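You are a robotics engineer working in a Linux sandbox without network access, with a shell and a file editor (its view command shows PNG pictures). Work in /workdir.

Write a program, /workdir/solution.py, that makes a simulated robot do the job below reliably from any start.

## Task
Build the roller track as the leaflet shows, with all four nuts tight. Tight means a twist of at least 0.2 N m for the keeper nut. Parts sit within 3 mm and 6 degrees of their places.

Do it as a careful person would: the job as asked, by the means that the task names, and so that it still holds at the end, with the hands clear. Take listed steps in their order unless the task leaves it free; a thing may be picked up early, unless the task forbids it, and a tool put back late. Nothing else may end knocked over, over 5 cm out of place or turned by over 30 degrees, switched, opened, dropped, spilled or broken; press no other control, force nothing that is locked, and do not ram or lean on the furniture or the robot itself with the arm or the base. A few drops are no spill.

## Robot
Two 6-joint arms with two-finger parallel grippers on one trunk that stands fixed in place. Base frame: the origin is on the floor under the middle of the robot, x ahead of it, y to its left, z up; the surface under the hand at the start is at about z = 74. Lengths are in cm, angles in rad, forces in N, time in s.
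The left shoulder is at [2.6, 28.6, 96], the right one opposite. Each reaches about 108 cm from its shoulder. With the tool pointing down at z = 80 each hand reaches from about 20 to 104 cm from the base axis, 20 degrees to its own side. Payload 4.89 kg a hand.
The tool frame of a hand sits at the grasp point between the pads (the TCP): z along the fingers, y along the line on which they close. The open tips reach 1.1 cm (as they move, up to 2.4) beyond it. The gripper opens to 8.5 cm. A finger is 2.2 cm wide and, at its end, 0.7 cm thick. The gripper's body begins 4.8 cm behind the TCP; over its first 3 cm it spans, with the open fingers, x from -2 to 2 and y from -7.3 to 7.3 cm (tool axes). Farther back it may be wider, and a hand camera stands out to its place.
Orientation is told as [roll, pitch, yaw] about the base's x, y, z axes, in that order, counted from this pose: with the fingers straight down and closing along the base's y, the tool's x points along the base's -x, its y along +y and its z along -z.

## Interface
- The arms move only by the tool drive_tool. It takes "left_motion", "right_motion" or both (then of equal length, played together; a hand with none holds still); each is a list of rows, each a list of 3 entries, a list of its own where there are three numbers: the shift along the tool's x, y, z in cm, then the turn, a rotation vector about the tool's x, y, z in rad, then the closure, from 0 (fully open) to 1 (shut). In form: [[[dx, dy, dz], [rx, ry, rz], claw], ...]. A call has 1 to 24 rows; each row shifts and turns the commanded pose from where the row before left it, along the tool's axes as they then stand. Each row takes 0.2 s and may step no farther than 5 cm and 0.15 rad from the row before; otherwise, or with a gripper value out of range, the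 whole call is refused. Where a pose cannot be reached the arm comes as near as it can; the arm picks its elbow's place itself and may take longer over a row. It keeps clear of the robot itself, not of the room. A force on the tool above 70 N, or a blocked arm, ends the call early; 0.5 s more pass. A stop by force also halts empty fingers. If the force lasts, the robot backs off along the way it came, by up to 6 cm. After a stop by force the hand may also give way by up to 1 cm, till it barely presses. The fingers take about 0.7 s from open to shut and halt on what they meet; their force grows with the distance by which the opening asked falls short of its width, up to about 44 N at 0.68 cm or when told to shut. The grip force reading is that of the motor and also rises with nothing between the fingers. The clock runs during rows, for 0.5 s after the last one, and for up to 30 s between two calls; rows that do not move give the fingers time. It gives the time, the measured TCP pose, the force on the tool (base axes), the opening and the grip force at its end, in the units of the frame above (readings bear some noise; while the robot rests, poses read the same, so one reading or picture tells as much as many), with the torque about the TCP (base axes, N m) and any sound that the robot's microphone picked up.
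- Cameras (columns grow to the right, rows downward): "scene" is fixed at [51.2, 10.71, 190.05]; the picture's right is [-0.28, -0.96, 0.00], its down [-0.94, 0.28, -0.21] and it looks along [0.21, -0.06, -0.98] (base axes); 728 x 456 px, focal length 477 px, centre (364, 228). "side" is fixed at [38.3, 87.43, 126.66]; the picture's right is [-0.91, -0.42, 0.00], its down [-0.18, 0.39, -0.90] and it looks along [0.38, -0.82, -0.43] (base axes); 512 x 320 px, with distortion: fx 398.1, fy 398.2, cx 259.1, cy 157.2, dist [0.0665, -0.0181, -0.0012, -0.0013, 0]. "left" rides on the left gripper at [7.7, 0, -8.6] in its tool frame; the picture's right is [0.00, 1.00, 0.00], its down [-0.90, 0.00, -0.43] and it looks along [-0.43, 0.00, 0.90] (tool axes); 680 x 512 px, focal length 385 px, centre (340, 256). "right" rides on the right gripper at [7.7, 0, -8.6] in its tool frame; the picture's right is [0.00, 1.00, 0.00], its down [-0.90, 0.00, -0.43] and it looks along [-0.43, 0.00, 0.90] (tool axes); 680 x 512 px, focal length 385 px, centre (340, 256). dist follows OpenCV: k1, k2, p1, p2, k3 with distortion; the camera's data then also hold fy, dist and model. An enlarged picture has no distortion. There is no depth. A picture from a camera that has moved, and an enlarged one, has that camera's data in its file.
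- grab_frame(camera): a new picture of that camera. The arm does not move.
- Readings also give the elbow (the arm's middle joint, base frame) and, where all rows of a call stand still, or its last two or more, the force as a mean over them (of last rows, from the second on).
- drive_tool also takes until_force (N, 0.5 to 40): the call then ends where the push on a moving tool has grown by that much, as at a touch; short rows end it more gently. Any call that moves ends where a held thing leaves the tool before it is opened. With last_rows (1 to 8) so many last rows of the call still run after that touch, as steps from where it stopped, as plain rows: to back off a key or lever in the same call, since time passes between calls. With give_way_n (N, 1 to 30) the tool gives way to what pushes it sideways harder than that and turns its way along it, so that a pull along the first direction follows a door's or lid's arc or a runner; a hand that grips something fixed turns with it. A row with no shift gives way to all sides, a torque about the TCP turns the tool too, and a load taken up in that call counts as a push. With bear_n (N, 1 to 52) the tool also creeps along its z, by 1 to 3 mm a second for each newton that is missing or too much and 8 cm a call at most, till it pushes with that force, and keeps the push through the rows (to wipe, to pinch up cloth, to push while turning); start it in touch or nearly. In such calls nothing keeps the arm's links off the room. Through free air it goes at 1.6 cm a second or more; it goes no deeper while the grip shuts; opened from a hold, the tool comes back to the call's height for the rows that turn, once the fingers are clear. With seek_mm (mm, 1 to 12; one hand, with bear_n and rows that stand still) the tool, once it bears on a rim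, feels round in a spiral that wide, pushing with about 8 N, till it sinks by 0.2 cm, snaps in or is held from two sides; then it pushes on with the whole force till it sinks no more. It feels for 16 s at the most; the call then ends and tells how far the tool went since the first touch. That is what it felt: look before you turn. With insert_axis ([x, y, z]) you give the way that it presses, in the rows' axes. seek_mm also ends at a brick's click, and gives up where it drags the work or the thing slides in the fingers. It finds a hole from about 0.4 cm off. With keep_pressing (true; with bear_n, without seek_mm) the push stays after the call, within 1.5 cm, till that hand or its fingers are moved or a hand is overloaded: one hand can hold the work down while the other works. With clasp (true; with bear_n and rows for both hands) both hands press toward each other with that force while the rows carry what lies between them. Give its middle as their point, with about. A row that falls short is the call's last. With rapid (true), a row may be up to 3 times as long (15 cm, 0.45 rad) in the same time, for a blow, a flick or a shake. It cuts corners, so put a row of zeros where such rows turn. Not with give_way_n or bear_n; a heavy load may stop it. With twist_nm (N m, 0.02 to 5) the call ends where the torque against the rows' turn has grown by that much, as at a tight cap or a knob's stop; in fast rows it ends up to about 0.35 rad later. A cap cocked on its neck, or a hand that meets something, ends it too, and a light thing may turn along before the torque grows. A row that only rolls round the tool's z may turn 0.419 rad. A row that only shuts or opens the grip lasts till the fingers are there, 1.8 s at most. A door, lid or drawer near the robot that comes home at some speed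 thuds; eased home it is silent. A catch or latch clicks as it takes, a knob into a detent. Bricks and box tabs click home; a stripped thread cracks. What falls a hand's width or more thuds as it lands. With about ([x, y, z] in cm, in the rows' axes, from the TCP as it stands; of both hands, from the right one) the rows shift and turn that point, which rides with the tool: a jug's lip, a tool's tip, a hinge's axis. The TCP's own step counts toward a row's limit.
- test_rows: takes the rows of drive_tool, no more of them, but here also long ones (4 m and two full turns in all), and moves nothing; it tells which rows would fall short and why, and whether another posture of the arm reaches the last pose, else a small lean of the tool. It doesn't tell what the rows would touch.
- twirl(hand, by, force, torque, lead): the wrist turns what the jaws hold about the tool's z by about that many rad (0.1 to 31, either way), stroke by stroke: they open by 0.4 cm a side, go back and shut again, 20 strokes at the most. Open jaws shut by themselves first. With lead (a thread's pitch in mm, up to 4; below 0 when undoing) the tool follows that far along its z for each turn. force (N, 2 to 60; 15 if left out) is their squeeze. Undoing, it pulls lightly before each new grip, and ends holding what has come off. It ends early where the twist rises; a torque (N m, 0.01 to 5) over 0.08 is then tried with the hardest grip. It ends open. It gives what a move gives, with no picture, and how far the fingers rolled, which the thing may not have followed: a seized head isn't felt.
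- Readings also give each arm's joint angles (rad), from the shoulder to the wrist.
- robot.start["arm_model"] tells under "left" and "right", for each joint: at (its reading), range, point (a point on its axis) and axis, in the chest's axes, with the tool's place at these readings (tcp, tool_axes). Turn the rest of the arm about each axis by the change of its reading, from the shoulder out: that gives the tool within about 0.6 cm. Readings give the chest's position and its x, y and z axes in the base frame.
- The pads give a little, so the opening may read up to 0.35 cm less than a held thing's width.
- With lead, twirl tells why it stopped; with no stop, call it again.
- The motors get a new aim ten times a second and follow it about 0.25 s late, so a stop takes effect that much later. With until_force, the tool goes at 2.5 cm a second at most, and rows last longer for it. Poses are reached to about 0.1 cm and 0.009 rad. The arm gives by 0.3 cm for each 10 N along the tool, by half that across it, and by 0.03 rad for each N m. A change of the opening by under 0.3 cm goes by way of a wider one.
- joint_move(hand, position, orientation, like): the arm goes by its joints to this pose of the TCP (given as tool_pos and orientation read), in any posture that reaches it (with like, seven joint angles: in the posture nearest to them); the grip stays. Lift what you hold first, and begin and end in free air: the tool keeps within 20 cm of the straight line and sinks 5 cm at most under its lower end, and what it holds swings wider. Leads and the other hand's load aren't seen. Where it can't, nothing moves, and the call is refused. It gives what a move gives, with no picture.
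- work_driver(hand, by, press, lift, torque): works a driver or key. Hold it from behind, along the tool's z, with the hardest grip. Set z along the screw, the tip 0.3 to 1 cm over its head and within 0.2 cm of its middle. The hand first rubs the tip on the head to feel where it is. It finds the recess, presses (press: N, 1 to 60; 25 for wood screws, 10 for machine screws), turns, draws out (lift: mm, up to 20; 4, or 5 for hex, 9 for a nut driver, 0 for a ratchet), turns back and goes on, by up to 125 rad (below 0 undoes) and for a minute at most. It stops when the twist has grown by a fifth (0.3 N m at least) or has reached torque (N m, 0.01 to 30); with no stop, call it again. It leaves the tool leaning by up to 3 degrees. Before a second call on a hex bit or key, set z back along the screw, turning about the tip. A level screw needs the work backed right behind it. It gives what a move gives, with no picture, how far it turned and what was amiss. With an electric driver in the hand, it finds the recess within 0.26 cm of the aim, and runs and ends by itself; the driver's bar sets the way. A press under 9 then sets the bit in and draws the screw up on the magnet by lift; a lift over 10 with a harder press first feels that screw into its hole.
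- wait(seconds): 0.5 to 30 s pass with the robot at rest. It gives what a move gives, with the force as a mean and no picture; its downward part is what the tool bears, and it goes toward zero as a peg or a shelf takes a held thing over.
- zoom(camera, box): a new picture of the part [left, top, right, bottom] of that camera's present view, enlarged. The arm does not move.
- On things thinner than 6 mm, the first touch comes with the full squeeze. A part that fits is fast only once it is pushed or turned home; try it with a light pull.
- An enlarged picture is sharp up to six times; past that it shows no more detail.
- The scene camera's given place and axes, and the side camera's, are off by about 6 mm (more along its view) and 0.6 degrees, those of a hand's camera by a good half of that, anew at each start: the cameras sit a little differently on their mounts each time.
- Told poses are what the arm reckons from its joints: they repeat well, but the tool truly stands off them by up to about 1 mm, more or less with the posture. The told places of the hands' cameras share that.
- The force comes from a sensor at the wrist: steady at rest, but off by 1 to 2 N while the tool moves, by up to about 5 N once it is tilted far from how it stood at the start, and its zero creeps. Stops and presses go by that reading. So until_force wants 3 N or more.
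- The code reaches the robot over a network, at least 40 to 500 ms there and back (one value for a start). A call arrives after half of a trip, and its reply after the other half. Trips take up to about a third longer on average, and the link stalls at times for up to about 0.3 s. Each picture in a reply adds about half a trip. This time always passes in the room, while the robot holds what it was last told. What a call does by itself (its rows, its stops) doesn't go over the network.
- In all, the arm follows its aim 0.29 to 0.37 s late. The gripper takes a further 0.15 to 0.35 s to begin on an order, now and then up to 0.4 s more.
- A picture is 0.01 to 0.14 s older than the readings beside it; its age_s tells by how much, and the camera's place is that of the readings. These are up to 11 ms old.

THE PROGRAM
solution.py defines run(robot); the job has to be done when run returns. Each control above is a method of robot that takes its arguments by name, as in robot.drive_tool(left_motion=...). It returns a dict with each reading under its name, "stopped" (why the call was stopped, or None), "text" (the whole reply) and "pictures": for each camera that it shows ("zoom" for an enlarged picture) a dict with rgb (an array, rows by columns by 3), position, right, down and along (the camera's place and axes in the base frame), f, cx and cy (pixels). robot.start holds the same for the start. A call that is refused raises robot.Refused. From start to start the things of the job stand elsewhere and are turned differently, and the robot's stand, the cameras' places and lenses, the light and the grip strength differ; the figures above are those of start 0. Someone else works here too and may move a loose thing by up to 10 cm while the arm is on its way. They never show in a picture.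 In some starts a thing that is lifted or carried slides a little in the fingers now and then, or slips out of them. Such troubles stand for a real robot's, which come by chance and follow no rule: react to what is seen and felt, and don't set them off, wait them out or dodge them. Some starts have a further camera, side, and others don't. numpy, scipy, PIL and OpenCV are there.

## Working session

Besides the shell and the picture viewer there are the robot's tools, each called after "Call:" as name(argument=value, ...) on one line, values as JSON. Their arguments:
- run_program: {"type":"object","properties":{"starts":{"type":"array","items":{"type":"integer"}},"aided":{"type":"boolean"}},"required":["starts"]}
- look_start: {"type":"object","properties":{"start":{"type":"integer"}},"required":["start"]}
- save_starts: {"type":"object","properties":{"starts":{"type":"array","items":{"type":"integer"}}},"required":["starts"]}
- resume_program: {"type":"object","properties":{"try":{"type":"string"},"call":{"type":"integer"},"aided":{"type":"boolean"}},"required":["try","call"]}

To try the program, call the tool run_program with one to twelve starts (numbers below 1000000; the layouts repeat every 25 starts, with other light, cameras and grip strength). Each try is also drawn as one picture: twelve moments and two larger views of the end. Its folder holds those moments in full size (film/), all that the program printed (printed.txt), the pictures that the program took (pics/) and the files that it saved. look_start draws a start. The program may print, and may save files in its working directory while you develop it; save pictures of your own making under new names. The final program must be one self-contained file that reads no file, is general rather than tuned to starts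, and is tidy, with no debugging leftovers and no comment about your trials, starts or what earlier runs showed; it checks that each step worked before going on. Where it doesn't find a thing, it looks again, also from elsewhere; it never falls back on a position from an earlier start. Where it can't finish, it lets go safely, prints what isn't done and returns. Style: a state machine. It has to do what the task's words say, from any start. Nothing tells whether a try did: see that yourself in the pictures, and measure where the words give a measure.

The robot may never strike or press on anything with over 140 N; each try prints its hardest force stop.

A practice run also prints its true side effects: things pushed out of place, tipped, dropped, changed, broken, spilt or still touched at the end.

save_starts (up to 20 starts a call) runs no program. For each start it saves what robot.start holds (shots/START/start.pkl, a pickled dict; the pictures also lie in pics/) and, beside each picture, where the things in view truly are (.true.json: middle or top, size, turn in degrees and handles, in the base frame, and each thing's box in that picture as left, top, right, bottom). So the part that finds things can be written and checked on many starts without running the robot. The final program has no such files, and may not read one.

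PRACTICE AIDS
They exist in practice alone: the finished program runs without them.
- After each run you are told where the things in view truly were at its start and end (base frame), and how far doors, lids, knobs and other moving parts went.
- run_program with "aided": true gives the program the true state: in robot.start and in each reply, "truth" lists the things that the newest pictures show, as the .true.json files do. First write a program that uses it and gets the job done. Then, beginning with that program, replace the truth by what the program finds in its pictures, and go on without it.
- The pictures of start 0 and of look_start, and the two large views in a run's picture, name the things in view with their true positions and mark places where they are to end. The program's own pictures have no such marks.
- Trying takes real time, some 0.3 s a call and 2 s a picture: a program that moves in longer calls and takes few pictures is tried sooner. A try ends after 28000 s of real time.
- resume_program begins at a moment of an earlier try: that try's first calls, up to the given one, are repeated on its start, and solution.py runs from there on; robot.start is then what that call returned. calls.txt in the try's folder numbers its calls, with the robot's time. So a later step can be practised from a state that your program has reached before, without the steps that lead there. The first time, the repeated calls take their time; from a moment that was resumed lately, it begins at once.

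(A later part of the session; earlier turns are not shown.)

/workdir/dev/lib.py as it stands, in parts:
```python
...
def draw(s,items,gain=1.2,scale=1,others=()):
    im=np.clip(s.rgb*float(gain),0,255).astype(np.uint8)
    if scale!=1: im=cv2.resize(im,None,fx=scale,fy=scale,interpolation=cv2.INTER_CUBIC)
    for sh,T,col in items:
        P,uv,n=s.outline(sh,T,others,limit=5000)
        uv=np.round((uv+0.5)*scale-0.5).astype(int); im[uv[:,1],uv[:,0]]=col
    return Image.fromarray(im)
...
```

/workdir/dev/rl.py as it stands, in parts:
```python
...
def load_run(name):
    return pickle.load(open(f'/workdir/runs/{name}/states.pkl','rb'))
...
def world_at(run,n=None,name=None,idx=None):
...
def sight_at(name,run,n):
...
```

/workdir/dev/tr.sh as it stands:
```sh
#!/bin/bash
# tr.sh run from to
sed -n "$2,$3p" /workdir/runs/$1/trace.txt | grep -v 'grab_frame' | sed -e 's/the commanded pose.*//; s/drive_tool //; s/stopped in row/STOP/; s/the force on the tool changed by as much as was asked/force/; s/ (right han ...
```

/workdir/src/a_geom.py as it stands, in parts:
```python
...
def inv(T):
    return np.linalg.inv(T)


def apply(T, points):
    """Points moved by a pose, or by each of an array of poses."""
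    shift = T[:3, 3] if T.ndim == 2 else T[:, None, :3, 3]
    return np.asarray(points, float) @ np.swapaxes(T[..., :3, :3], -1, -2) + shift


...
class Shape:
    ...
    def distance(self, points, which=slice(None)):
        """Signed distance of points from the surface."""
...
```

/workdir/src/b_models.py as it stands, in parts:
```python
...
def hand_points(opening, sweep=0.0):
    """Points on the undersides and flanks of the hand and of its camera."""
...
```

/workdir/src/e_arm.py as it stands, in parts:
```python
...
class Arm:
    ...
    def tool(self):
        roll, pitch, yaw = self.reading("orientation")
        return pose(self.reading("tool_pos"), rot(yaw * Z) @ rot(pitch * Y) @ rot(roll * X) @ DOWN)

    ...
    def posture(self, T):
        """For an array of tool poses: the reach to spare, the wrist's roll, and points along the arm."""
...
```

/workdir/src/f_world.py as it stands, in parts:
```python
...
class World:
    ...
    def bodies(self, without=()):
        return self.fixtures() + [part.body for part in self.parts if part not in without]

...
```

```bash
cd /workdir && f=runs/011_start79/trace.txt; n=$(grep -n "get tight" $f | head -1 | cut -d: -f1); dev/tr.sh 011_start79 $((n-32)) $((n)) 200; grep -h 'twirl' runs/011*/trace.txt | sed -e "s/.*t=[0-9.]* //; s/{'fingers rolled'://; s/ F \[[^]]*\] M \[[^]]*\]//; s/the twist at the wrist rose to the torque asked for/TIGHT/; s/, 'strokes.*//" | cut -c1-150 | awk '{printf "%s | ", $0} /TIGHT|nothing|slip/ {print ""}' | sed 's/pos //g' | cut -c1-260
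```

```text
  #353 r r4 c0.57 t=1053.9 pos [80.36, -49.21, 86.14] F [1.2, 0.4, -0.5] op 3.63  
    seat keeper nut 3 0.92 [-0.02, -0.0, -0.02]
* 1054 keeper nut in place
[354] choose
[354] approach keeper nut [26.6, -72.9, 74.7] -> 2 right cost 4.2 w 2.6 room 3 tilt 7/7 hold [0.24, -0.07, 1.92]
  #355 r r15 c0.47 t=1058.8 pos [26.73, -73.1, 86.18] F [1.0, -0.5, -0.3] op 4.52  
    recognise keeper nut True [26.54, -72.92, 74.71] moved [0.055, 0.0] merit 0.9
[356] grip
  #357 r r6 c0.47 UF t=1064.0 pos [26.66, -73.13, 76.71] F [0.5, -0.1, 0.4] op 4.52  
    home_in [0.005, -0.007, -0.078] -> [0.005, -0.007, -0.078] [-0.0034, -0.0043, -0.0015]
  #358 r r1 c1.0 t=1065.7 pos [26.66, -73.12, 76.7] F [0.8, 0.1, 0.5] op 2.42  
[358] carry
  #359 r r16 c1.0 t=1069.8 pos [63.48, -66.23, 86.52] F [0.9, -0.3, -0.5] op 2.42  
[359] line_up
    held keeper nut 0.89 shift [-0.2, -0.006, 0.483] turn [0.01, -0.007, 0.004]
  #361 r r2 c1.0 UF t=1072.1 pos [63.37, -66.25, 84.62] F [0.8, 0.1, -0.6] op 2.42  
    held keeper nut 0.88 shift [-0.002, -0.001, 0.005] turn [0.002, -0.0, 0.003]
  #363 r r1 c1.0 UF t=1073.9 pos [63.36, -66.13, 84.53] F [0.5, -0.4, -0.4] op 2.42  
  #364 r r1 c1.0 UF t=1075.0 pos [63.38, -66.25, 84.6] F [0.6, -0.3, -0.5] op 2.42  
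  #365 r r1 c1.0 UF t=1076.0 pos [63.27, -66.24, 84.57] F [0.7, 0.1, -0.5] op 2.42  
    home_in [-0.047, 0.035, -0.052] -> [0.053, 0.025, -0.002] [-0.0005, -0.0022, -0.0009]
[365] insert
  #366 r r6 c1.0 UF t=1077.9 pos [63.36, -66.23, 83.83] F [1.0, 0.5, 0.9] op 2.42 STOP 5: force; 
  #367 r r1 c1.0 t=1079.0 pos [63.36, -66.23, 83.83] F [1.0, 0.1, 0.0] op 2.42  
    inserted, left 0.61
[367] tighten
  #368 twirl r r0 c {'hand': 'right', 'by': 25, 'torque': 0.35, 'lead': 1.25} t=1143.7 pos [63.46, -66.36, 83.75] F [0.7, -0.1, -0.4] op 3.63  {'fingers rolled': 18.151, 'strokes': 7}
  #369 twirl r r0 c {'hand': 'right', 'by': 25, 'torque': 0.35, 'lead': 1.25} t=1172.7 pos [63.7, -66.61, 84.29] F [0.4, 0.3, -0.2] op 0.0 the grip shut on nothing {'fingers rolled': 2.269, 'strokes':
* 1173 keeper nut: it didn't get tight
[91.34, -8.05, 83.1] op 3.72   18.85 | [91.4, -7.93, 82.87] op 3.72   15.708 | [91.45, -7.87, 82.92] op 3.72   15.708 | [91.43, -7.87, 82.95] op 3.95 TIGHT  0.716 | 
[78.64, -7.99, 82.93] op 3.72   17.279 | [78.6, -7.94, 82.61] op 3.72   15.708 | [78.63, -8.03, 82.48] op 3.59 TIGHT  5.114 | 
[78.57, -32.03, 83.07] op 3.87   19.199 | [78.59, -32.01, 82.81] op 3.95   15.708 | [78.65, -31.92, 82.74] op 3.87 TIGHT  4.747 | 
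[91.45, -32.01, 83.04] op 3.72   17.628 | [91.41, -31.98, 82.85] op 3.72   15.708 | [91.39, -31.99, 82.76] op 3.69 TIGHT  4.992 | 
[78.66, 12.11, 83.07] op 3.6   19.373 | [78.65, 12.08, 82.88] op 3.73   15.708 | [78.62, 12.06, 82.81] op 3.6 TIGHT  2.496 | 
[91.29, -11.97, 83.06] op 3.8   17.453 | [91.28, -11.99, 82.82] op 3.6   15.708 | [91.38, -11.97, 82.76] op 3.6 TIGHT  4.695 | 
[78.63, -11.98, 83.08] op 3.73   18.85 | [78.59, -11.97, 82.83] op 3.73   15.708 | [78.65, -11.96, 82.75] op 3.6 TIGHT  3.176 | 
[91.42, 11.98, 83.05] op 3.89   19.373 | [91.31, 12.04, 82.78] op 3.83   15.708 | [91.41, 11.94, 82.82] op 3.8 TIGHT  2.269 | 
[91.4, 12.09, 83.11] op 3.8   19.373 | [91.37, 12.12, 82.87] op 3.6   15.708 | [91.43, 11.99, 82.85] op 3.72 TIGHT  3.159 | 
[78.58, 12.1, 83.12] op 3.72   19.373 | [78.6, 12.11, 82.82] op 3.6   15.708 | [78.59, 12.08, 82.8] op 3.6 TIGHT  2.478 | 
[91.4, -11.77, 82.85] op 3.64   17.279 | [91.39, -11.75, 82.64] op 3.72   15.708 | [91.35, -11.77, 82.64] op 3.72 TIGHT  5.096 | 
[78.64, -11.86, 83.11] op 3.84   18.85 | [78.61, -11.92, 82.75] op 3.8   15.708 | [78.61, -11.91, 82.72] op 3.72 TIGHT  3.159 | 
[71.23, -40.09, 83.06] op 3.98   19.373 | [71.25, -40.09, 82.82] op 3.82   15.708 | [71.23, -40.13, 82.82] op 3.74 TIGHT  2.496 | 
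[80.41, -49.16, 82.8] op 3.71   18.675 | [80.36, -49.22, 82.53] op 3.71   15.708 | [80.37, -49.22, 82.45] op 3.63 TIGHT  3.543 | 
[63.46, -66.36, 83.75] op 3.63   18.151 | [63.7, -66.61, 84.29] op 0.0 the grip shut on nothing  2.269 | 
[63.25, -66.1, 82.44] op 3.94 TIGHT  17.418 | 
[54.23, -57.03, 83.16] op 3.86   18.85 | [54.19, -57.01, 83.11] op 3.94   15.708 | [54.19, -57.03, 83.05] op 3.98 TIGHT  4.992 | 
[78.72, 12.17, 82.94] op 3.8   19.373 | [78.65, 12.06, 82.64] op 3.72   15.708 | [78.58, 12.08, 82.49] op 3.69 TIGHT  2.443 | 
[91.49, -11.98, 83.03] op 3.8   17.453 | [91.34, -12.0, 82.76] op 3.6   15.708 | [91.41, -12.0, 82.63] op 3.6 TIGHT  4.625 | 
[78.63, -11.97, 83.08] op 3.8   18.85 | [78.61, -12.02, 82.83] op 3.72   15.708 | [78.54, -12.01, 82.83] op 3.72 TIGHT  3.508 | 
[91.42, 12.03, 83.06] op 3.6   19.373 | [91.4, 12.05, 82.7] op 3.72   15.708 | [91.39, 12.03, 82.65] op 3.72 TIGHT  2.443 | 
[91.39, 2.01, 82.87] op 3.64   14.661 | [91.33, 2.01, 82.7] op 3.72   15.708 | [91.3, 2.13, 82.57] op 3.72 TIGHT  5.568 | 
[91.39, -21.94, 83.46] op 3.6   17.453 | [91.36, -21.97, 83.21] op 3.72   15.708 | [91.4, -21.97, 83.16] op 3.72 TIGHT  5.114 | 
[78.63, 2.05, 83.18] op 3.84   17.104 | [78.6, 2.02, 82.94] op 3.81   15.708 | [78.62, 2.0, 82.85] op 3.64 TIGHT  5.568 | 
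[78.6, -22.0, 82.85] op 3.93   19.024 | [78.59, -22.0, 82.54] op 3.81   15.708 | [78.62, -21.99, 82.42] op 3.6 TIGHT  3.543 | 
[91.42, 1.98, 83.37] op 3.76  {'stops so far': '1, the hardest at 70 N', 'fingers rolled': 13.98 | [91.35, 1.96, 83.11] op 3.72  {'stops so far': '1, the hardest at 70 N', 'fingers rolled': 15.272 | [91.16, 2.08, 83.02] op 3.72 TIGHT {'stops so far': '1, the h
[91.41, -21.89, 83.08] op 3.6  {'stops so far': '1, the hardest at 70 N', 'fingers rolled': 17.453 | [91.36, -21.93, 82.88] op 3.6  {'stops so far': '1, the hardest at 70 N', 'fingers rolled': 15.708 | [91.42, -21.94, 82.76] op 3.72 TIGHT {'stops so far': '1, 
[78.56, 2.07, 82.9] op 3.79  {'stops so far': '1, the hardest at 70 N', 'fingers rolled': 17.104 | [78.61, 2.09, 82.66] op 3.6  {'stops so far': '1, the hardest at 70 N', 'fingers rolled': 15.708 | [78.62, 2.05, 82.59] op 3.72 TIGHT {'stops so far': '1, the ha
[78.58, -21.92, 83.0] op 3.6  {'stops so far': '1, the hardest at 70 N', 'fingers rolled': 19.024 | [78.52, -21.98, 82.76] op 3.72  {'stops so far': '1, the hardest at 70 N', 'fingers rolled': 15.708 | [78.58, -21.93, 82.7] op 3.6 TIGHT {'stops so far': '1, th
[91.27, 12.0, 83.17] op 3.65   18.5 | [91.33, 11.91, 82.83] op 3.71   15.708 | [91.37, 11.98, 82.78] op 3.77 TIGHT  4.136 | 
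[78.59, 11.94, 83.05] op 3.71   19.373 | [78.59, 12.02, 82.8] op 3.71   15.708 | [78.57, 12.05, 82.76] op 3.77 TIGHT  2.426 | 
[91.37, -11.99, 83.07] op 3.97   17.453 | [91.41, -11.94, 82.92] op 3.92   15.708 | [91.4, -11.94, 82.9] op 3.83 TIGHT  4.59 | 
[78.44, -12.0, 82.8] op 3.92   18.151 | [78.46, -12.01, 82.44] op 3.71   15.708 | [78.5, -11.96, 82.46] op 3.71 TIGHT  3.491 | 
[78.61, 2.05, 82.94] op 3.88   17.104 | [78.6, 2.03, 82.56] op 3.96   15.708 | [78.57, 2.11, 82.39] op 3.93 TIGHT  5.603 | 
[91.44, -21.95, 83.22] op 3.72   17.453 | [91.4, -21.96, 82.98] op 3.72   15.708 | [91.36, -21.93, 82.93] op 3.64 TIGHT  5.149 | 
[78.6, -21.99, 83.04] op 3.72   19.024 | [78.59, -21.96, 82.77] op 3.64   15.708 | [78.6, -21.97, 82.74] op 3.64 TIGHT  3.176 | 
[91.32, 2.13, 83.38] op 3.67   17.802 | [91.31, 2.18, 83.31] op 3.76   15.708 | [91.27, 2.21, 83.3] op 3.76 TIGHT  4.695 | 
```

```bash
cd /workdir/dev; export OPENBLAS_NUM_THREADS=1; cat > v5.py <<'E'
from rl import *
name,n=sys.argv[1],int(sys.argv[2])
run=load_run(name); w,arms,d=world_at(run,n=n,name='grip')
side,kn,T,width,pick,*_=d['move']; part=[p for p in w.parts if np.allclose(p.pose,T)][0]
pick=T@d['hold']; print('pick',pick.round(2)); a=[a for a in arms if a.side==side][0]
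rep=run['replies'][n]; print(rep[0],rep[2]['stopped'],rep[2][side+'_torque'],rep[2][side+'_ft_force'],rep[2][side+'_elbow'],rep[2][side+'_joint angles'])
a.readings.update(rep[2]); tool=a.tool; print(tool.round(2), a.opening)
P=hand_points(round(a.opening,1))
for sh,B in w.bodies():
    dd=sh.distance(apply(inv(B)@tool,P)); k=dd.argmin()
    if dd[k]<3: print(B[:3,3].round(1),dd[k].round(2),P[k])
print('lowest',apply(tool,P)[:,2].min(), P[apply(tool,P)[:,2].argmin()]); print(a.posture(tool[None]))
ns=[l[0] for l in run['looks']]; s=sight_at(name,run,max(k for k in ns if k<=n))
draw(s,[(sh,B,(0,255,0)) for sh,B in w.bodies()[3:]],gain=1.5).save('m1.png')
E
timeout 100 python v5.py 011_start79 141
```

```text
pick [[  0.74   0.37  -0.57  38.61]
 [  0.29  -0.93  -0.23 -65.87]
 [ -0.61   0.    -0.79  76.65]
 [  0.     0.     0.     1.  ]]
drive_tool stopped in row 6 (right hand): the force on the tool changed by as much as was asked; the commanded pose now lies on the row's line, as far along as the tool got [0.18, 0.23, -0.21] [1.9, -1.7, 0.0] [21.19, -52.72, 134.21] [-0.653, 0.452, 0.0, 2.152, 2.229, 2.117, 2.215]
[[  0.74   0.37  -0.57  38.57]
 [  0.3   -0.93  -0.22 -65.89]
 [ -0.61  -0.    -0.79  77.64]
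 [  0.     0.     0.     1.  ]] 4.52
[ 67.2 -53.   74. ] 2.43 [ 10.   -1.4 -12. ]
[ 46.4 -65.1  77.7] 1.05 [ 2.     1.217 -4.9  ]
[ 37.3 -66.4  74.8] 0.97 [1.1   2.25  2.174]
lowest 75.23768097195037 [1.1   2.95  2.174]
(array([10.914]), array([2.216]), array([[[ 52.248, -60.496,  96.861],
        [ 44.86 , -54.844, 100.532],
        [ 36.718, -65.486, 100.532],
        [ 33.536, -63.051, 107.271],
        [ 30.353, -60.617, 114.009],
        [ 27.171, -58.182, 120.748],
        [ 23.988, -55.747, 127.487],
        [ 20.806, -53.312, 134.225]]]))
```

```bash
cd /workdir && ls && wc -l src/*.py dev/*.py && cat build.sh && ls runs | tail -30
```

```text
build.sh
dev
pics
runs
shots
solution.py
src
start0
   187 src/a_geom.py
   202 src/b_models.py
   210 src/c_sight.py
   115 src/d_find.py
   135 src/e_arm.py
   197 src/f_world.py
   240 src/g_spot.py
   258 src/h_plan.py
   425 src/i_job.py
   100 dev/ba.py
    24 dev/ba2.py
    35 dev/ba3.py
    44 dev/ba4.py
    47 dev/base.py
    18 dev/chk.py
    74 dev/core.py
    23 dev/d1.py
    24 dev/d2.py
    25 dev/d3.py
    24 dev/d4.py
    45 dev/d5.py
    66 dev/dims.py
    30 dev/drop.py
    63 dev/dry.py
    20 dev/e1.py
    33 dev/e2.py
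    34 dev/e3.py
    47 dev/e4.py
    13 dev/ins.py
    77 dev/lib.py
    16 dev/montage.py
     7 dev/p1.py
    19 dev/p2.py
     7 dev/pk.py
    22 dev/pv.py
    14 dev/reg.py
    22 dev/rl.py
     8 dev/s1.py
    14 dev/s10.py
    27 dev/s2.py
    29 dev/s3.py
    13 dev/s4.py
    11 dev/s5.py
    15 dev/s6.py
    16 dev/s7.py
    17 dev/s8.py
     7 dev/s9.py
    25 dev/t1.py
    20 dev/t10.py
    17 dev/t11.py
    11 dev/t12.py
    16 dev/t13.py
    12 dev/t2.py
    20 dev/t3.py
    11 dev/t4.py
    17 dev/t5.py
    17 dev/t6.py
     8 dev/t7.py
    14 dev/t8.py
    19 dev/t9.py
   110 dev/trace.py
    37 dev/tri.py
    13 dev/u1.py
    37 dev/u2.py
    19 dev/u3.py
    12 dev/u4.py
    28 dev/u5.py
    14 dev/v1.py
    13 dev/v2.py
    10 dev/v3.py
     8 dev/v4.py
    14 dev/v5.py
  3621 total
#!/bin/bash
# build.sh [final | extra python line...]
cd /workdir
if [ "$1" = final ]; then cat src/*.py > solution.py; else cat src/*.py dev/trace.py > solution.py; for l in "$@"; do echo "$l" >> solution.py; done; fi
python -c "import ast;ast.parse(open('solution.py').read())" && wc -l solution.py
009_start25
009_start27
009_start28
009_start29
009_start36
009_start37
009_start39
009_start42
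009_start43
009_start44
010_start50
010_start51
010_start52
010_start54
010_start55
010_start56
010_start57
010_start64
010_start67
010_start69
011_start58
011_start61
011_start75
011_start77
011_start79
011_start82
011_start89
011_start92
011_start93
011_start94
```

```bash
cd /workdir && cat src/a_geom.py src/b_models.py
```

```text
import collections
import copy
import functools
import itertools
import math
import re

import cv2
import numpy as np

cv2.setNumThreads(1)

# ----------------------------------------------------------------------------------------------
# Geometry. A pose is a 4 x 4 matrix; lengths are in cm.
# ----------------------------------------------------------------------------------------------

X, Y, Z = np.eye(3)


def pose(position=(0, 0, 0), rotation=None):
    T = np.eye(4)
    T[:3, 3] = position
    if rotation is not None:
        T[:3, :3] = rotation
    return T


def rot(vector):
    return cv2.Rodrigues(np.array(vector, float))[0]


def rotvec(R):
    return cv2.Rodrigues(np.array(R[:3, :3], float))[0].ravel()


def swing(a, b):
    """The least rotation that takes the direction a to b."""
    axis = np.cross(a, b)
    return rot((unit(axis) if norm(axis) > 1e-9 else Y) * math.atan2(norm(axis), a @ b))


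def turn(vector):
    return pose(rotation=rot(vector))


def inv(T):
    return np.linalg.inv(T)


def apply(T, points):
    """Points moved by a pose, or by each of an array of poses."""
    shift = T[:3, 3] if T.ndim == 2 else T[:, None, :3, 3]
    return np.asarray(points, float) @ np.swapaxes(T[..., :3, :3], -1, -2) + shift


def shifted(T, vector):
    T = T.copy()
    T[..., :3, 3] += vector
    return T


def norm(v):
    return np.sqrt(np.einsum("...i,...i", v, v))


def unit(v):
    return v / np.maximum(norm(v), 1e-9)[..., None]


def angle_between(A, B):
    """The angle of the turn from one pose to another."""
    return math.acos(np.clip((np.sum(A[:3, :3] * B[:3, :3]) - 1) / 2, -1, 1))


def box(x, y, z):
    """A box between the given (low, high) limits."""
    limits = np.array([x, y, z], float)
    return limits.mean(1), abs(limits[:, 1] - limits[:, 0]) / 2, (False, False, False)


def rod(x, y, z, radius):
    """A cylinder; the coordinate that is given as (low, high) limits is its axis."""
    is_round = tuple(np.isscalar(v) for v in (x, y, z))
    centre, half, _ = box(*[(v - radius, v + radius) if np.isscalar(v) else v for v in (x, y, z)])
    return centre, half, is_round


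def circle(centre, half, axis, side, step):
    """Points, tangents and outward directions of one rim of a cylinder."""
    u, v = np.eye(3)[(axis + 1) % 3], np.eye(3)[(axis + 2) % 3]
    radius = half @ u
    a = np.linspace(0, 2 * np.pi, max(12, int(2 * np.pi * radius / step)), endpoint=False)[:, None]
    out = np.cos(a) * u + np.sin(a) * v
    along = side * np.eye(3)[axis]
    return centre + radius * out + half * along, np.cross(along, out), out, np.tile(along, (len(a), 1))


def segment(a, b, step):
    """Points and tangents along a straight edge, without its very ends."""
    a, b = np.array(a, float), np.array(b, float)
    n = max(2, int(norm(b - a) / step))
    s = (np.arange(n)[:, None] + 1) / (n + 1)
    return a + s * (b - a), np.tile(unit(b - a), (n, 1))


class Shape:
    """A union of boxes and cylinders, with bores; it knows the edges that it shows to an eye."""

    def __init__(self, solids, step=0.2, bores=(), lines=None):
        self.centre, self.half, self.round = (np.array(v) for v in zip(*solids))
        self.is_round = self.round.any(1)
        self.radius = (self.half * self.round).max(1)
        self.step = step
        self.low, self.high = (self.centre - self.half).min(0), (self.centre + self.half).max(0)
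        self.reach = norm(np.maximum(-self.low, self.high))
        self.hulls = []
        edges = []
        for centre, half, is_round in solids:
            rims = self._rims(centre, half, is_round)
            self.hulls.append(np.vstack([rim[0] for rim in rims]) if any(is_round) else
                              centre + half * np.array(list(itertools.product((-1, 1), repeat=3))))
            edges += [self._creases(*rim) for rim in rims]
        if lines is not None:
            edges = [segment(a, b, step) for a, b in lines]
        for bore in bores:
            edges += [rim[:2] for rim in self._rims(*bore)]
        self.points, self.tangents = (np.vstack(v) for v in zip(*edges))
        self.corners = np.vstack(self.hulls)

    def _rims(self, centre, half, is_round):
        if any(is_round):
            return [circle(centre, half, is_round.index(False), side, self.step) for side in (-1, 1)]
        rims = []
        for axis, s, t in itertools.product(range(3), (-1, 1), (-1, 1)):
            e, u, v = np.eye(3)[axis], s * np.eye(3)[(axis + 1) % 3], t * np.eye(3)[(axis + 2) % 3]
            points, tangents = segment(centre + half * (u + v - e), centre + half * (u + v + e), self.step)
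            rims.append((points, tangents, np.tile(u, (len(points), 1)), np.tile(v, (len(points), 1))))
        return rims

    def _creases(self, points, tangents, u, v):
        """Keeps the parts of an edge that are neither buried nor flush with a neighbouring solid."""
        filled = sum((self.distance(points + 0.02 * (s * u + t * v)) < 0).astype(int)
                     for s in (-1, 1) for t in (-1, 1))
        return points[filled % 2 == 1], tangents[filled % 2 == 1]

    def distance(self, points, which=slice(None)):
        """Signed distance of points from the surface."""
        d = points[:, None] - self.centre[which]
        rounded = self.round[which]
        radial = np.sqrt(((d * rounded) ** 2).sum(2)) - self.radius[which]
        q = np.where(rounded, -1e3, abs(d) - self.half[which])
        radial = np.where(self.is_round[which], radial, -1e3)
        outside = np.sqrt((np.maximum(q, 0) ** 2).sum(2) + np.maximum(radial, 0) ** 2)
        return (outside + np.minimum(np.maximum(q.max(2), radial), 0)).min(1)

    def hides(self, eye, points, shrink=0.015):
        """Which of the points lie behind (or in) the shape, seen from the eye."""
        ray = (points - eye).T.copy()[:, None]
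        ray = np.where(abs(ray) < 1e-9, 1e-9, ray)
        start, half, rounded = (v.T.copy()[..., None] for v in (eye - self.centre, self.half - shrink, self.round))
        middle, spread = -start / ray, half / abs(ray)
        enter, leave = (middle - spread).max(0), (middle + spread).min(0)
        k = self.is_round
        if k.any():
            flat, offset = ray * rounded.compress(k, 1), (start * rounded).compress(k, 1)
            qa, qb = (flat ** 2).sum(0), (flat * offset).sum(0)
            disc = qb ** 2 - qa * ((offset ** 2).sum(0) - (self.radius[k, None] - shrink) ** 2)
            root = np.sqrt(np.maximum(disc, 0))
            enter[k] = np.maximum(enter[k], (-qb - root) / qa)
            leave[k] = np.where(disc > 0, np.minimum(leave[k], (-qb + root) / qa), -1)
        return ((enter < leave) & (enter < 1) & (leave > 0)).any(0)

    def edges(self, eye):
        """Points and tangents of the creases and of the cylinders' outlines, hidden ones included."""
        parts = [(self.points, self.tangents)]
        for k in np.flatnonzero(self.is_round):
            axis = 1.0 - self.round[k]
            towards = (eye - self.centre[k]) * self.round[k]
            ratio = self.radius[k] / max(norm(towards), 1e-6)
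            if ratio < 0.9:
                towards = unit(towards)
                across = np.cross(axis, towards) * math.sqrt(1 - ratio ** 2)
                for side in (-1, 1):
                    middle = self.centre[k] + self.radius[k] * (ratio * towards + side * across)
                    half = self.half[k] * axis
                    parts.append(segment(middle - half, middle + half, max(self.step, norm(half) / 12)))
        return (np.vstack(v) for v in zip(*parts))


# ----------------------------------------------------------------------------------------------
# Models. The plate's frame lies on the table, with x along the rollers and y towards the guide pins.
# ----------------------------------------------------------------------------------------------

TABLE_HEIGHT = 74.0
SIDES = (-1, 1)


def walls(x, y, half_x, half_y, thick, z):
    """Four walls round a rectangular hole."""
    return [solid for s in SIDES for solid in (
        box((x + s * half_x, x + s * (half_x + thick)), (y - half_y - thick, y + half_y + thick), z),
        box((x - half_x, x + half_x), (y + s * half_y, y + s * (half_y + thick)), z))]


def plate_solids():
    yield box((-8, 8), (-18.95, 18.95), (0.15, 1))
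    yield from walls(0, -16.2, 2.05, 0.85, 0.49, (1, 2.95))
    for s in SIDES:
        yield box((s * 5.16, s * 7.64), (-13.48, 13.48), (1, 2.78))
        yield rod(s * 3.4, 16.5, (1, 4), 0.9)
        yield rod(s * 3.4, 16.5, (4, 8.08), 0.49)
        for y in (-7.5, 0, 7.5):
            yield from walls(s * 6.4, y, 0.85, 1.35, 0.39, (2.78, 3.75))
        for t in SIDES:
            yield rod(s * 6.4, t * 12, (2.78, 5), 0.9)
            yield rod(s * 6.4, t * 12, (5, 6.82), 0.4)
            yield rod(s * 6.7, t * 17.58, (1, 1.14), 0.71)


def wood_solids():
    """The rollers' rack and the stop's holder."""
    yield from walls(8.35, -27.92, 2.08, 0.88, 0.8, (0, 2))
    for s in SIDES:
        x = (1.5 + s * 2.92, 1.5 + s * 4.1)
        yield box(x, (23.24, 42.64), (0, 0.75))
        yield box((-1.42, 4.42), (32.94 + s * 6.9, 32.94 + s * 8.25), (0, 0.3))
        for y in (-9.3, -5.8, -1.75, 1.75, 5.8, 9.3):
            yield box(x, (32.56 + y, 33.32 + y), (0.75, 1.3))


PLATE = Shape(list(plate_solids()))
WOOD = Shape(list(wood_solids()), 0.3)

# The leaflet's stand, from the middle of its lower edge: a sheet that leans back.
LEAFLET = Shape([box((0.57 * z, 19), (-21, 21), (z - 1, z)) for z in range(1, 27)], 0.7, lines=[
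    ((0, -21, 0.2), (0, 21, 0.2)), ((15, -21, 26.3), (15, 21, 26.3)),
    *[((0, s * 21, 0.2), (15, s * 21, 26.3)) for s in SIDES]])

# The table's top, and the room's walls and door frame, which hem it in: (low, high) in x and y.
TABLE_TOP = np.array([(-25.5, -66.5), (44, 66.5)])
ROOM = np.array([[(44.5, -200), (200, 200)], [(-200, -200), (200, -69.5)], [(-200, -200), (-49, -58)]])


class Kind:
    """A kind of part. Its frame has the plate's axes when it is in place.

    half: half its size; axis: the axis that it is round about; flips: axes of half turns that leave
    it alike; ups: what may point up when it lies loose; seats: its places; entry: how far it slides home;
    pinches: axes that the fingers may close along; depths: how far their tips may reach past its middle;
    offsets: where along its length they may take it."""

    def __init__(self, name, shape, half, axis, flips, ups, seats, entry, pinches, depths, offsets=(0,)):
        self.name, self.shape, self.half, self.axis = name, shape, np.array(half), axis
        self.flips = [np.eye(4)] + [turn(np.pi * flip) for flip in flips]
        self.rests = [pose(abs(up) @ self.half * Z, swing(up, Z)) for up in ups]
        self.seats = [pose(seat) for seat in seats]
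        self.entry, self.pinches, self.depths, self.offsets = entry, pinches, depths, offsets
        self.is_long = max(half) > 5
        lattice = np.array(list(itertools.product(*[np.linspace(-h, h, 1 + math.ceil(h / 0.16)) for h in half])))
        depth = shape.distance(lattice)
        self.skin = np.random.default_rng(0).permutation(lattice[(depth < 0.08) & (depth > -0.25)])[:1500]

    def is_upright_round(self, T):
        return self.axis is not None and abs(T[2, self.axis]) > 0.7

    def yaws(self, rest):
        """Turns about the vertical that make the part look different."""
        if self.is_upright_round(rest):
            return np.zeros(1)
        span = np.pi if self.apart(rest, turn(np.pi * Z) @ rest)[1] < 0.01 else 2 * np.pi
        step = np.clip(0.5 / (abs(rest[:2, :3]) @ self.half).max(), 0.05, 0.27)
        return np.linspace(0, span, round(span / step), endpoint=False)

    def likenesses(self, T):
        """Poses that look the same as T; a round part that lies keeps its y axis about level."""
        if self.axis is None:
            return T @ np.array(self.flips)
        axis, spins = np.eye(3)[self.axis], np.arange(0, 360, 15)
        if not self.is_upright_round(T):
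            T = T @ turn(math.atan2(-T[2, 1], T[2, :3] @ np.cross(axis, Y)) * axis)
            spins = np.r_[-30:31:6, 150:211:6]
        return T @ np.array([turn(a * axis) @ flip for a in np.radians(spins) for flip in self.flips])

    def nearest(self, goal, T):
        """The likeness of the goal that is turned least from T."""
        goals = [goal @ flip for flip in self.flips]
        if self.axis is not None:
            goals = [pose(G[:3, 3], swing(T[:3, self.axis], G[:3, self.axis]) @ T[:3, :3]) for G in goals]
        return min(goals, key=lambda G: angle_between(G, T))

    def apart(self, A, B):
        """Distance and angle between two poses, likeness allowed for."""
        return norm(A[:3, 3] - B[:3, 3]), angle_between(self.nearest(A, B), B)


def block_shape():
    """A brass block with a slot along x; the slot has a faceted bottom and a flared mouth."""
    half = [(0.3, 0.02), (0.54, 0.27), (0.54, 0.87), (0.7, 1.085), (1.28, 1.085), (1.28, -1.08)]
    profile = half + [(-y, z) for y, z in half[::-1]]
    lines = [((-0.785, *p), (0.785, *p)) for p in profile]
    lines += [((s * 0.785, *p), (s * 0.785, *q)) for s in SIDES for p, q in zip(profile, np.roll(profile, 1, 0))]
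    cheeks = [box((-0.785, 0.785), (s * y, s * 1.28), (0, z)) for s in SIDES for y, z in half[2:4]]
    return Shape([box((-0.785, 0.785), (-1.28, 1.28), (-1.08, 0.02)), *cheeks], 0.1, lines=lines)


def bar_shape():
    """A flat bar with a hole at each end. Its long edges count for little, as they look alike all along."""
    shape = Shape([box((-1.09, 1.09), (-13.49, 13.49), (-0.5, 0.47))], 0.07,
                  [rod(x, y, (-0.5, 0.47), 0.47) for x, y, _ in BAR_HOLES])
    keep = (abs(shape.tangents[:, 1]) < 1) | (np.arange(len(shape.points)) % 10 == 0)
    shape.points, shape.tangents = shape.points[keep], shape.tangents[keep]
    return shape


BAR_HOLES = np.array([(0, s * 12, 0) for s in SIDES])
BAR_ENDS = (-12, -10, -8, 8, 10, 12)  # where a bar may be gripped to slide it, but not to lift it
BLOCK = Kind("bearing block", block_shape(),
             half=(0.8, 1.3, 1.1), axis=None, flips=[Z], ups=[Z, X, Y, -Z],
             seats=[(s * 6.4, y, 3.9) for s in SIDES for y in (-7.5, 0, 7.5)], entry=1.0,
             pinches=[X, Y], depths=np.arange(-0.75, 0.9, 0.15))
ROLLER = Kind("track roller",
              Shape([rod((-4.92, 4.92), 0, 0, 1.9), *[rod((s * 4.9, s * 7.17), 0, 0, 0.5) for s in SIDES]], 0.12),
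              half=(7.2, 1.9, 1.9), axis=0, flips=[Z], ups=[Z],
              seats=[(0, y, 4.38) for y in (-7.5, 0, 7.5)], entry=1.15,
              pinches=[Y], depths=(0.25, 0.5, 0.8, 1.2), offsets=range(-4, 5))
BAR = Kind("keeper bar", bar_shape(),
           half=(1.1, 13.5, 0.5), axis=None, flips=[X, Y, Z], ups=[Z],
           seats=[(s * 6.4, 0, 5.5) for s in SIDES], entry=2.0,
           pinches=[X], depths=np.arange(-0.1, 0.4, 0.12), offsets=(-6, -4, -2, 0, 2, 3, 4, 5, 6))
NUT = Kind("keeper nut", Shape([rod(0, 0, (-0.33, 0.76), 1.25), rod(0, 0, (-0.75, -0.33), 0.8)], 0.08,
                               [rod(0, 0, (-0.75, 0.76), 0.43)]),
           half=(1.3, 1.3, 0.75), axis=2, flips=[], ups=[Z, X, -Z],
           seats=[(s * 6.4, t * 12, 6.75) for s in SIDES for t in SIDES], entry=1.0,
           pinches=[Y, Z], depths=np.arange(-0.3, 0.5, 0.15), offsets=(-0.5, 0, 0.5))
GUIDE = Kind("guide roller", Shape([rod(0, 0, (-1.95, 1.95), 1.4)], 0.1, [rod(0, 0, (-1.95, 1.95), 0.53)]),
             half=(1.4, 1.4, 2.0), axis=2, flips=[X], ups=[Z, X],
             seats=[(s * 3.4, 16.5, 6.0) for s in SIDES], entry=4.2,
             pinches=[Y, Z], depths=(-0.9, -0.5, -0.1, 0.3, 0.7))
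STOP = Kind("length stop", Shape([box((-1.95, 1.95), (-0.775, 0.775), (-3.68, 3.7))], 0.15),
            half=(2.0, 0.8, 3.75), axis=None, flips=[X, Y, Z], ups=[Z, Y, X],
            seats=[(0, -16.2, 4.75)], entry=2.0,
            pinches=[X, Y], depths=(-2.2, -1.5, -0.8, -0.3, 0, 0.3, 0.6), offsets=(-2, 0, 2))
KINDS = (BLOCK, ROLLER, BAR, NUT, GUIDE, STOP)  # in the leaflet's order

# The hand, in the tool's frame.
FULL_OPENING = 8.5
DOWN = np.diag([-1.0, 1.0, -1.0])
MOUNT = pose((7.69, 0, -8.6), rot(-0.444 * Y) @ rot(np.pi / 2 * Z))

# The edges of the open fingers that the hand's camera sees best.
FINGER_EDGES = Shape([box((-0.1, 0.1), (-0.1, 0.1), (20, 20.1))], 0.1, lines=[
    (np.multiply(a, (1, s, 1)), np.multiply(b, (1, s, 1))) for s in SIDES for a, b in (
        ((1.1, 4.4, 0.6), (1.1, 4.4, -2.5)), ((1.1, 4.915, 0.6), (1.1, 4.915, -2.5)),
        ((1.1, 4.35, 0.79), (1.1, 4.9, 0.79)), ((1.1, 4.35, -2.605), (1.1, 4.9, -2.605)),
        ((0.6, 4.27, 1.165), (-0.7, 4.27, 1.165)), ((-1.11, 4.27, 0.5), (-1.11, 4.27, -2.3)))])


def finger_tip(opening):
    """How far the finger tips reach beyond the TCP."""
    return math.sqrt(5.7 ** 2 - (opening / 2 - 0.53) ** 2) - 3.26


def hand_solids(opening, sweep=0.0):
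    """The fingers, which may sweep outward by so much, and the body."""
    w, tip = opening / 2, finger_tip(opening)
    for s in SIDES:
        yield box((-1.1, 1.1), (s * w, s * (w + sweep + 0.7)), (tip - 3.8, tip))
        yield box((-0.85, 0.85), (s * (w + sweep + 0.7), s * (w + sweep + 1.45)), (tip - 3.8, tip - 0.75))
        yield box((-1.4, 1.4), (s * w, s * (w + sweep + 3.3)), (tip - 6, tip - 3.8))
    yield box((-2, 2), (-7.3, 7.3), (-10.3, -4.9))
    yield box((-3.8, 3.8), (-3.8, 3.8), (-20, -10.3))
    yield box((-5.5, -3.1), (-1.6, 1.6), (-12.5, -8.6))


@functools.lru_cache(None)
def hand_shape(opening):
    return Shape(list(hand_solids(opening)), 5)


@functools.lru_cache(None)
def hand_points(opening, sweep=0.0):
    """Points on the undersides and flanks of the hand and of its camera."""
    points = []
    for centre, half, _ in [*hand_solids(opening, sweep), box((6.3, 10), (-1.4, 1.4), (-12, -8.5))]:
        spacing = 0.5 if half[1] < 0.7 else 1.3 if centre[2] > -12 else 2.6
        x, y = (np.linspace(-1, 1, 1 + math.ceil(2 * h / spacing)) for h in half[:2])
        points += [centre + half * (u, v, 1) for u in x for v in y]
        points += [centre + half * (u, v, z) for u in SIDES for v in SIDES for z in (-1, 0, 0.5)]
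    return np.array(points)
```

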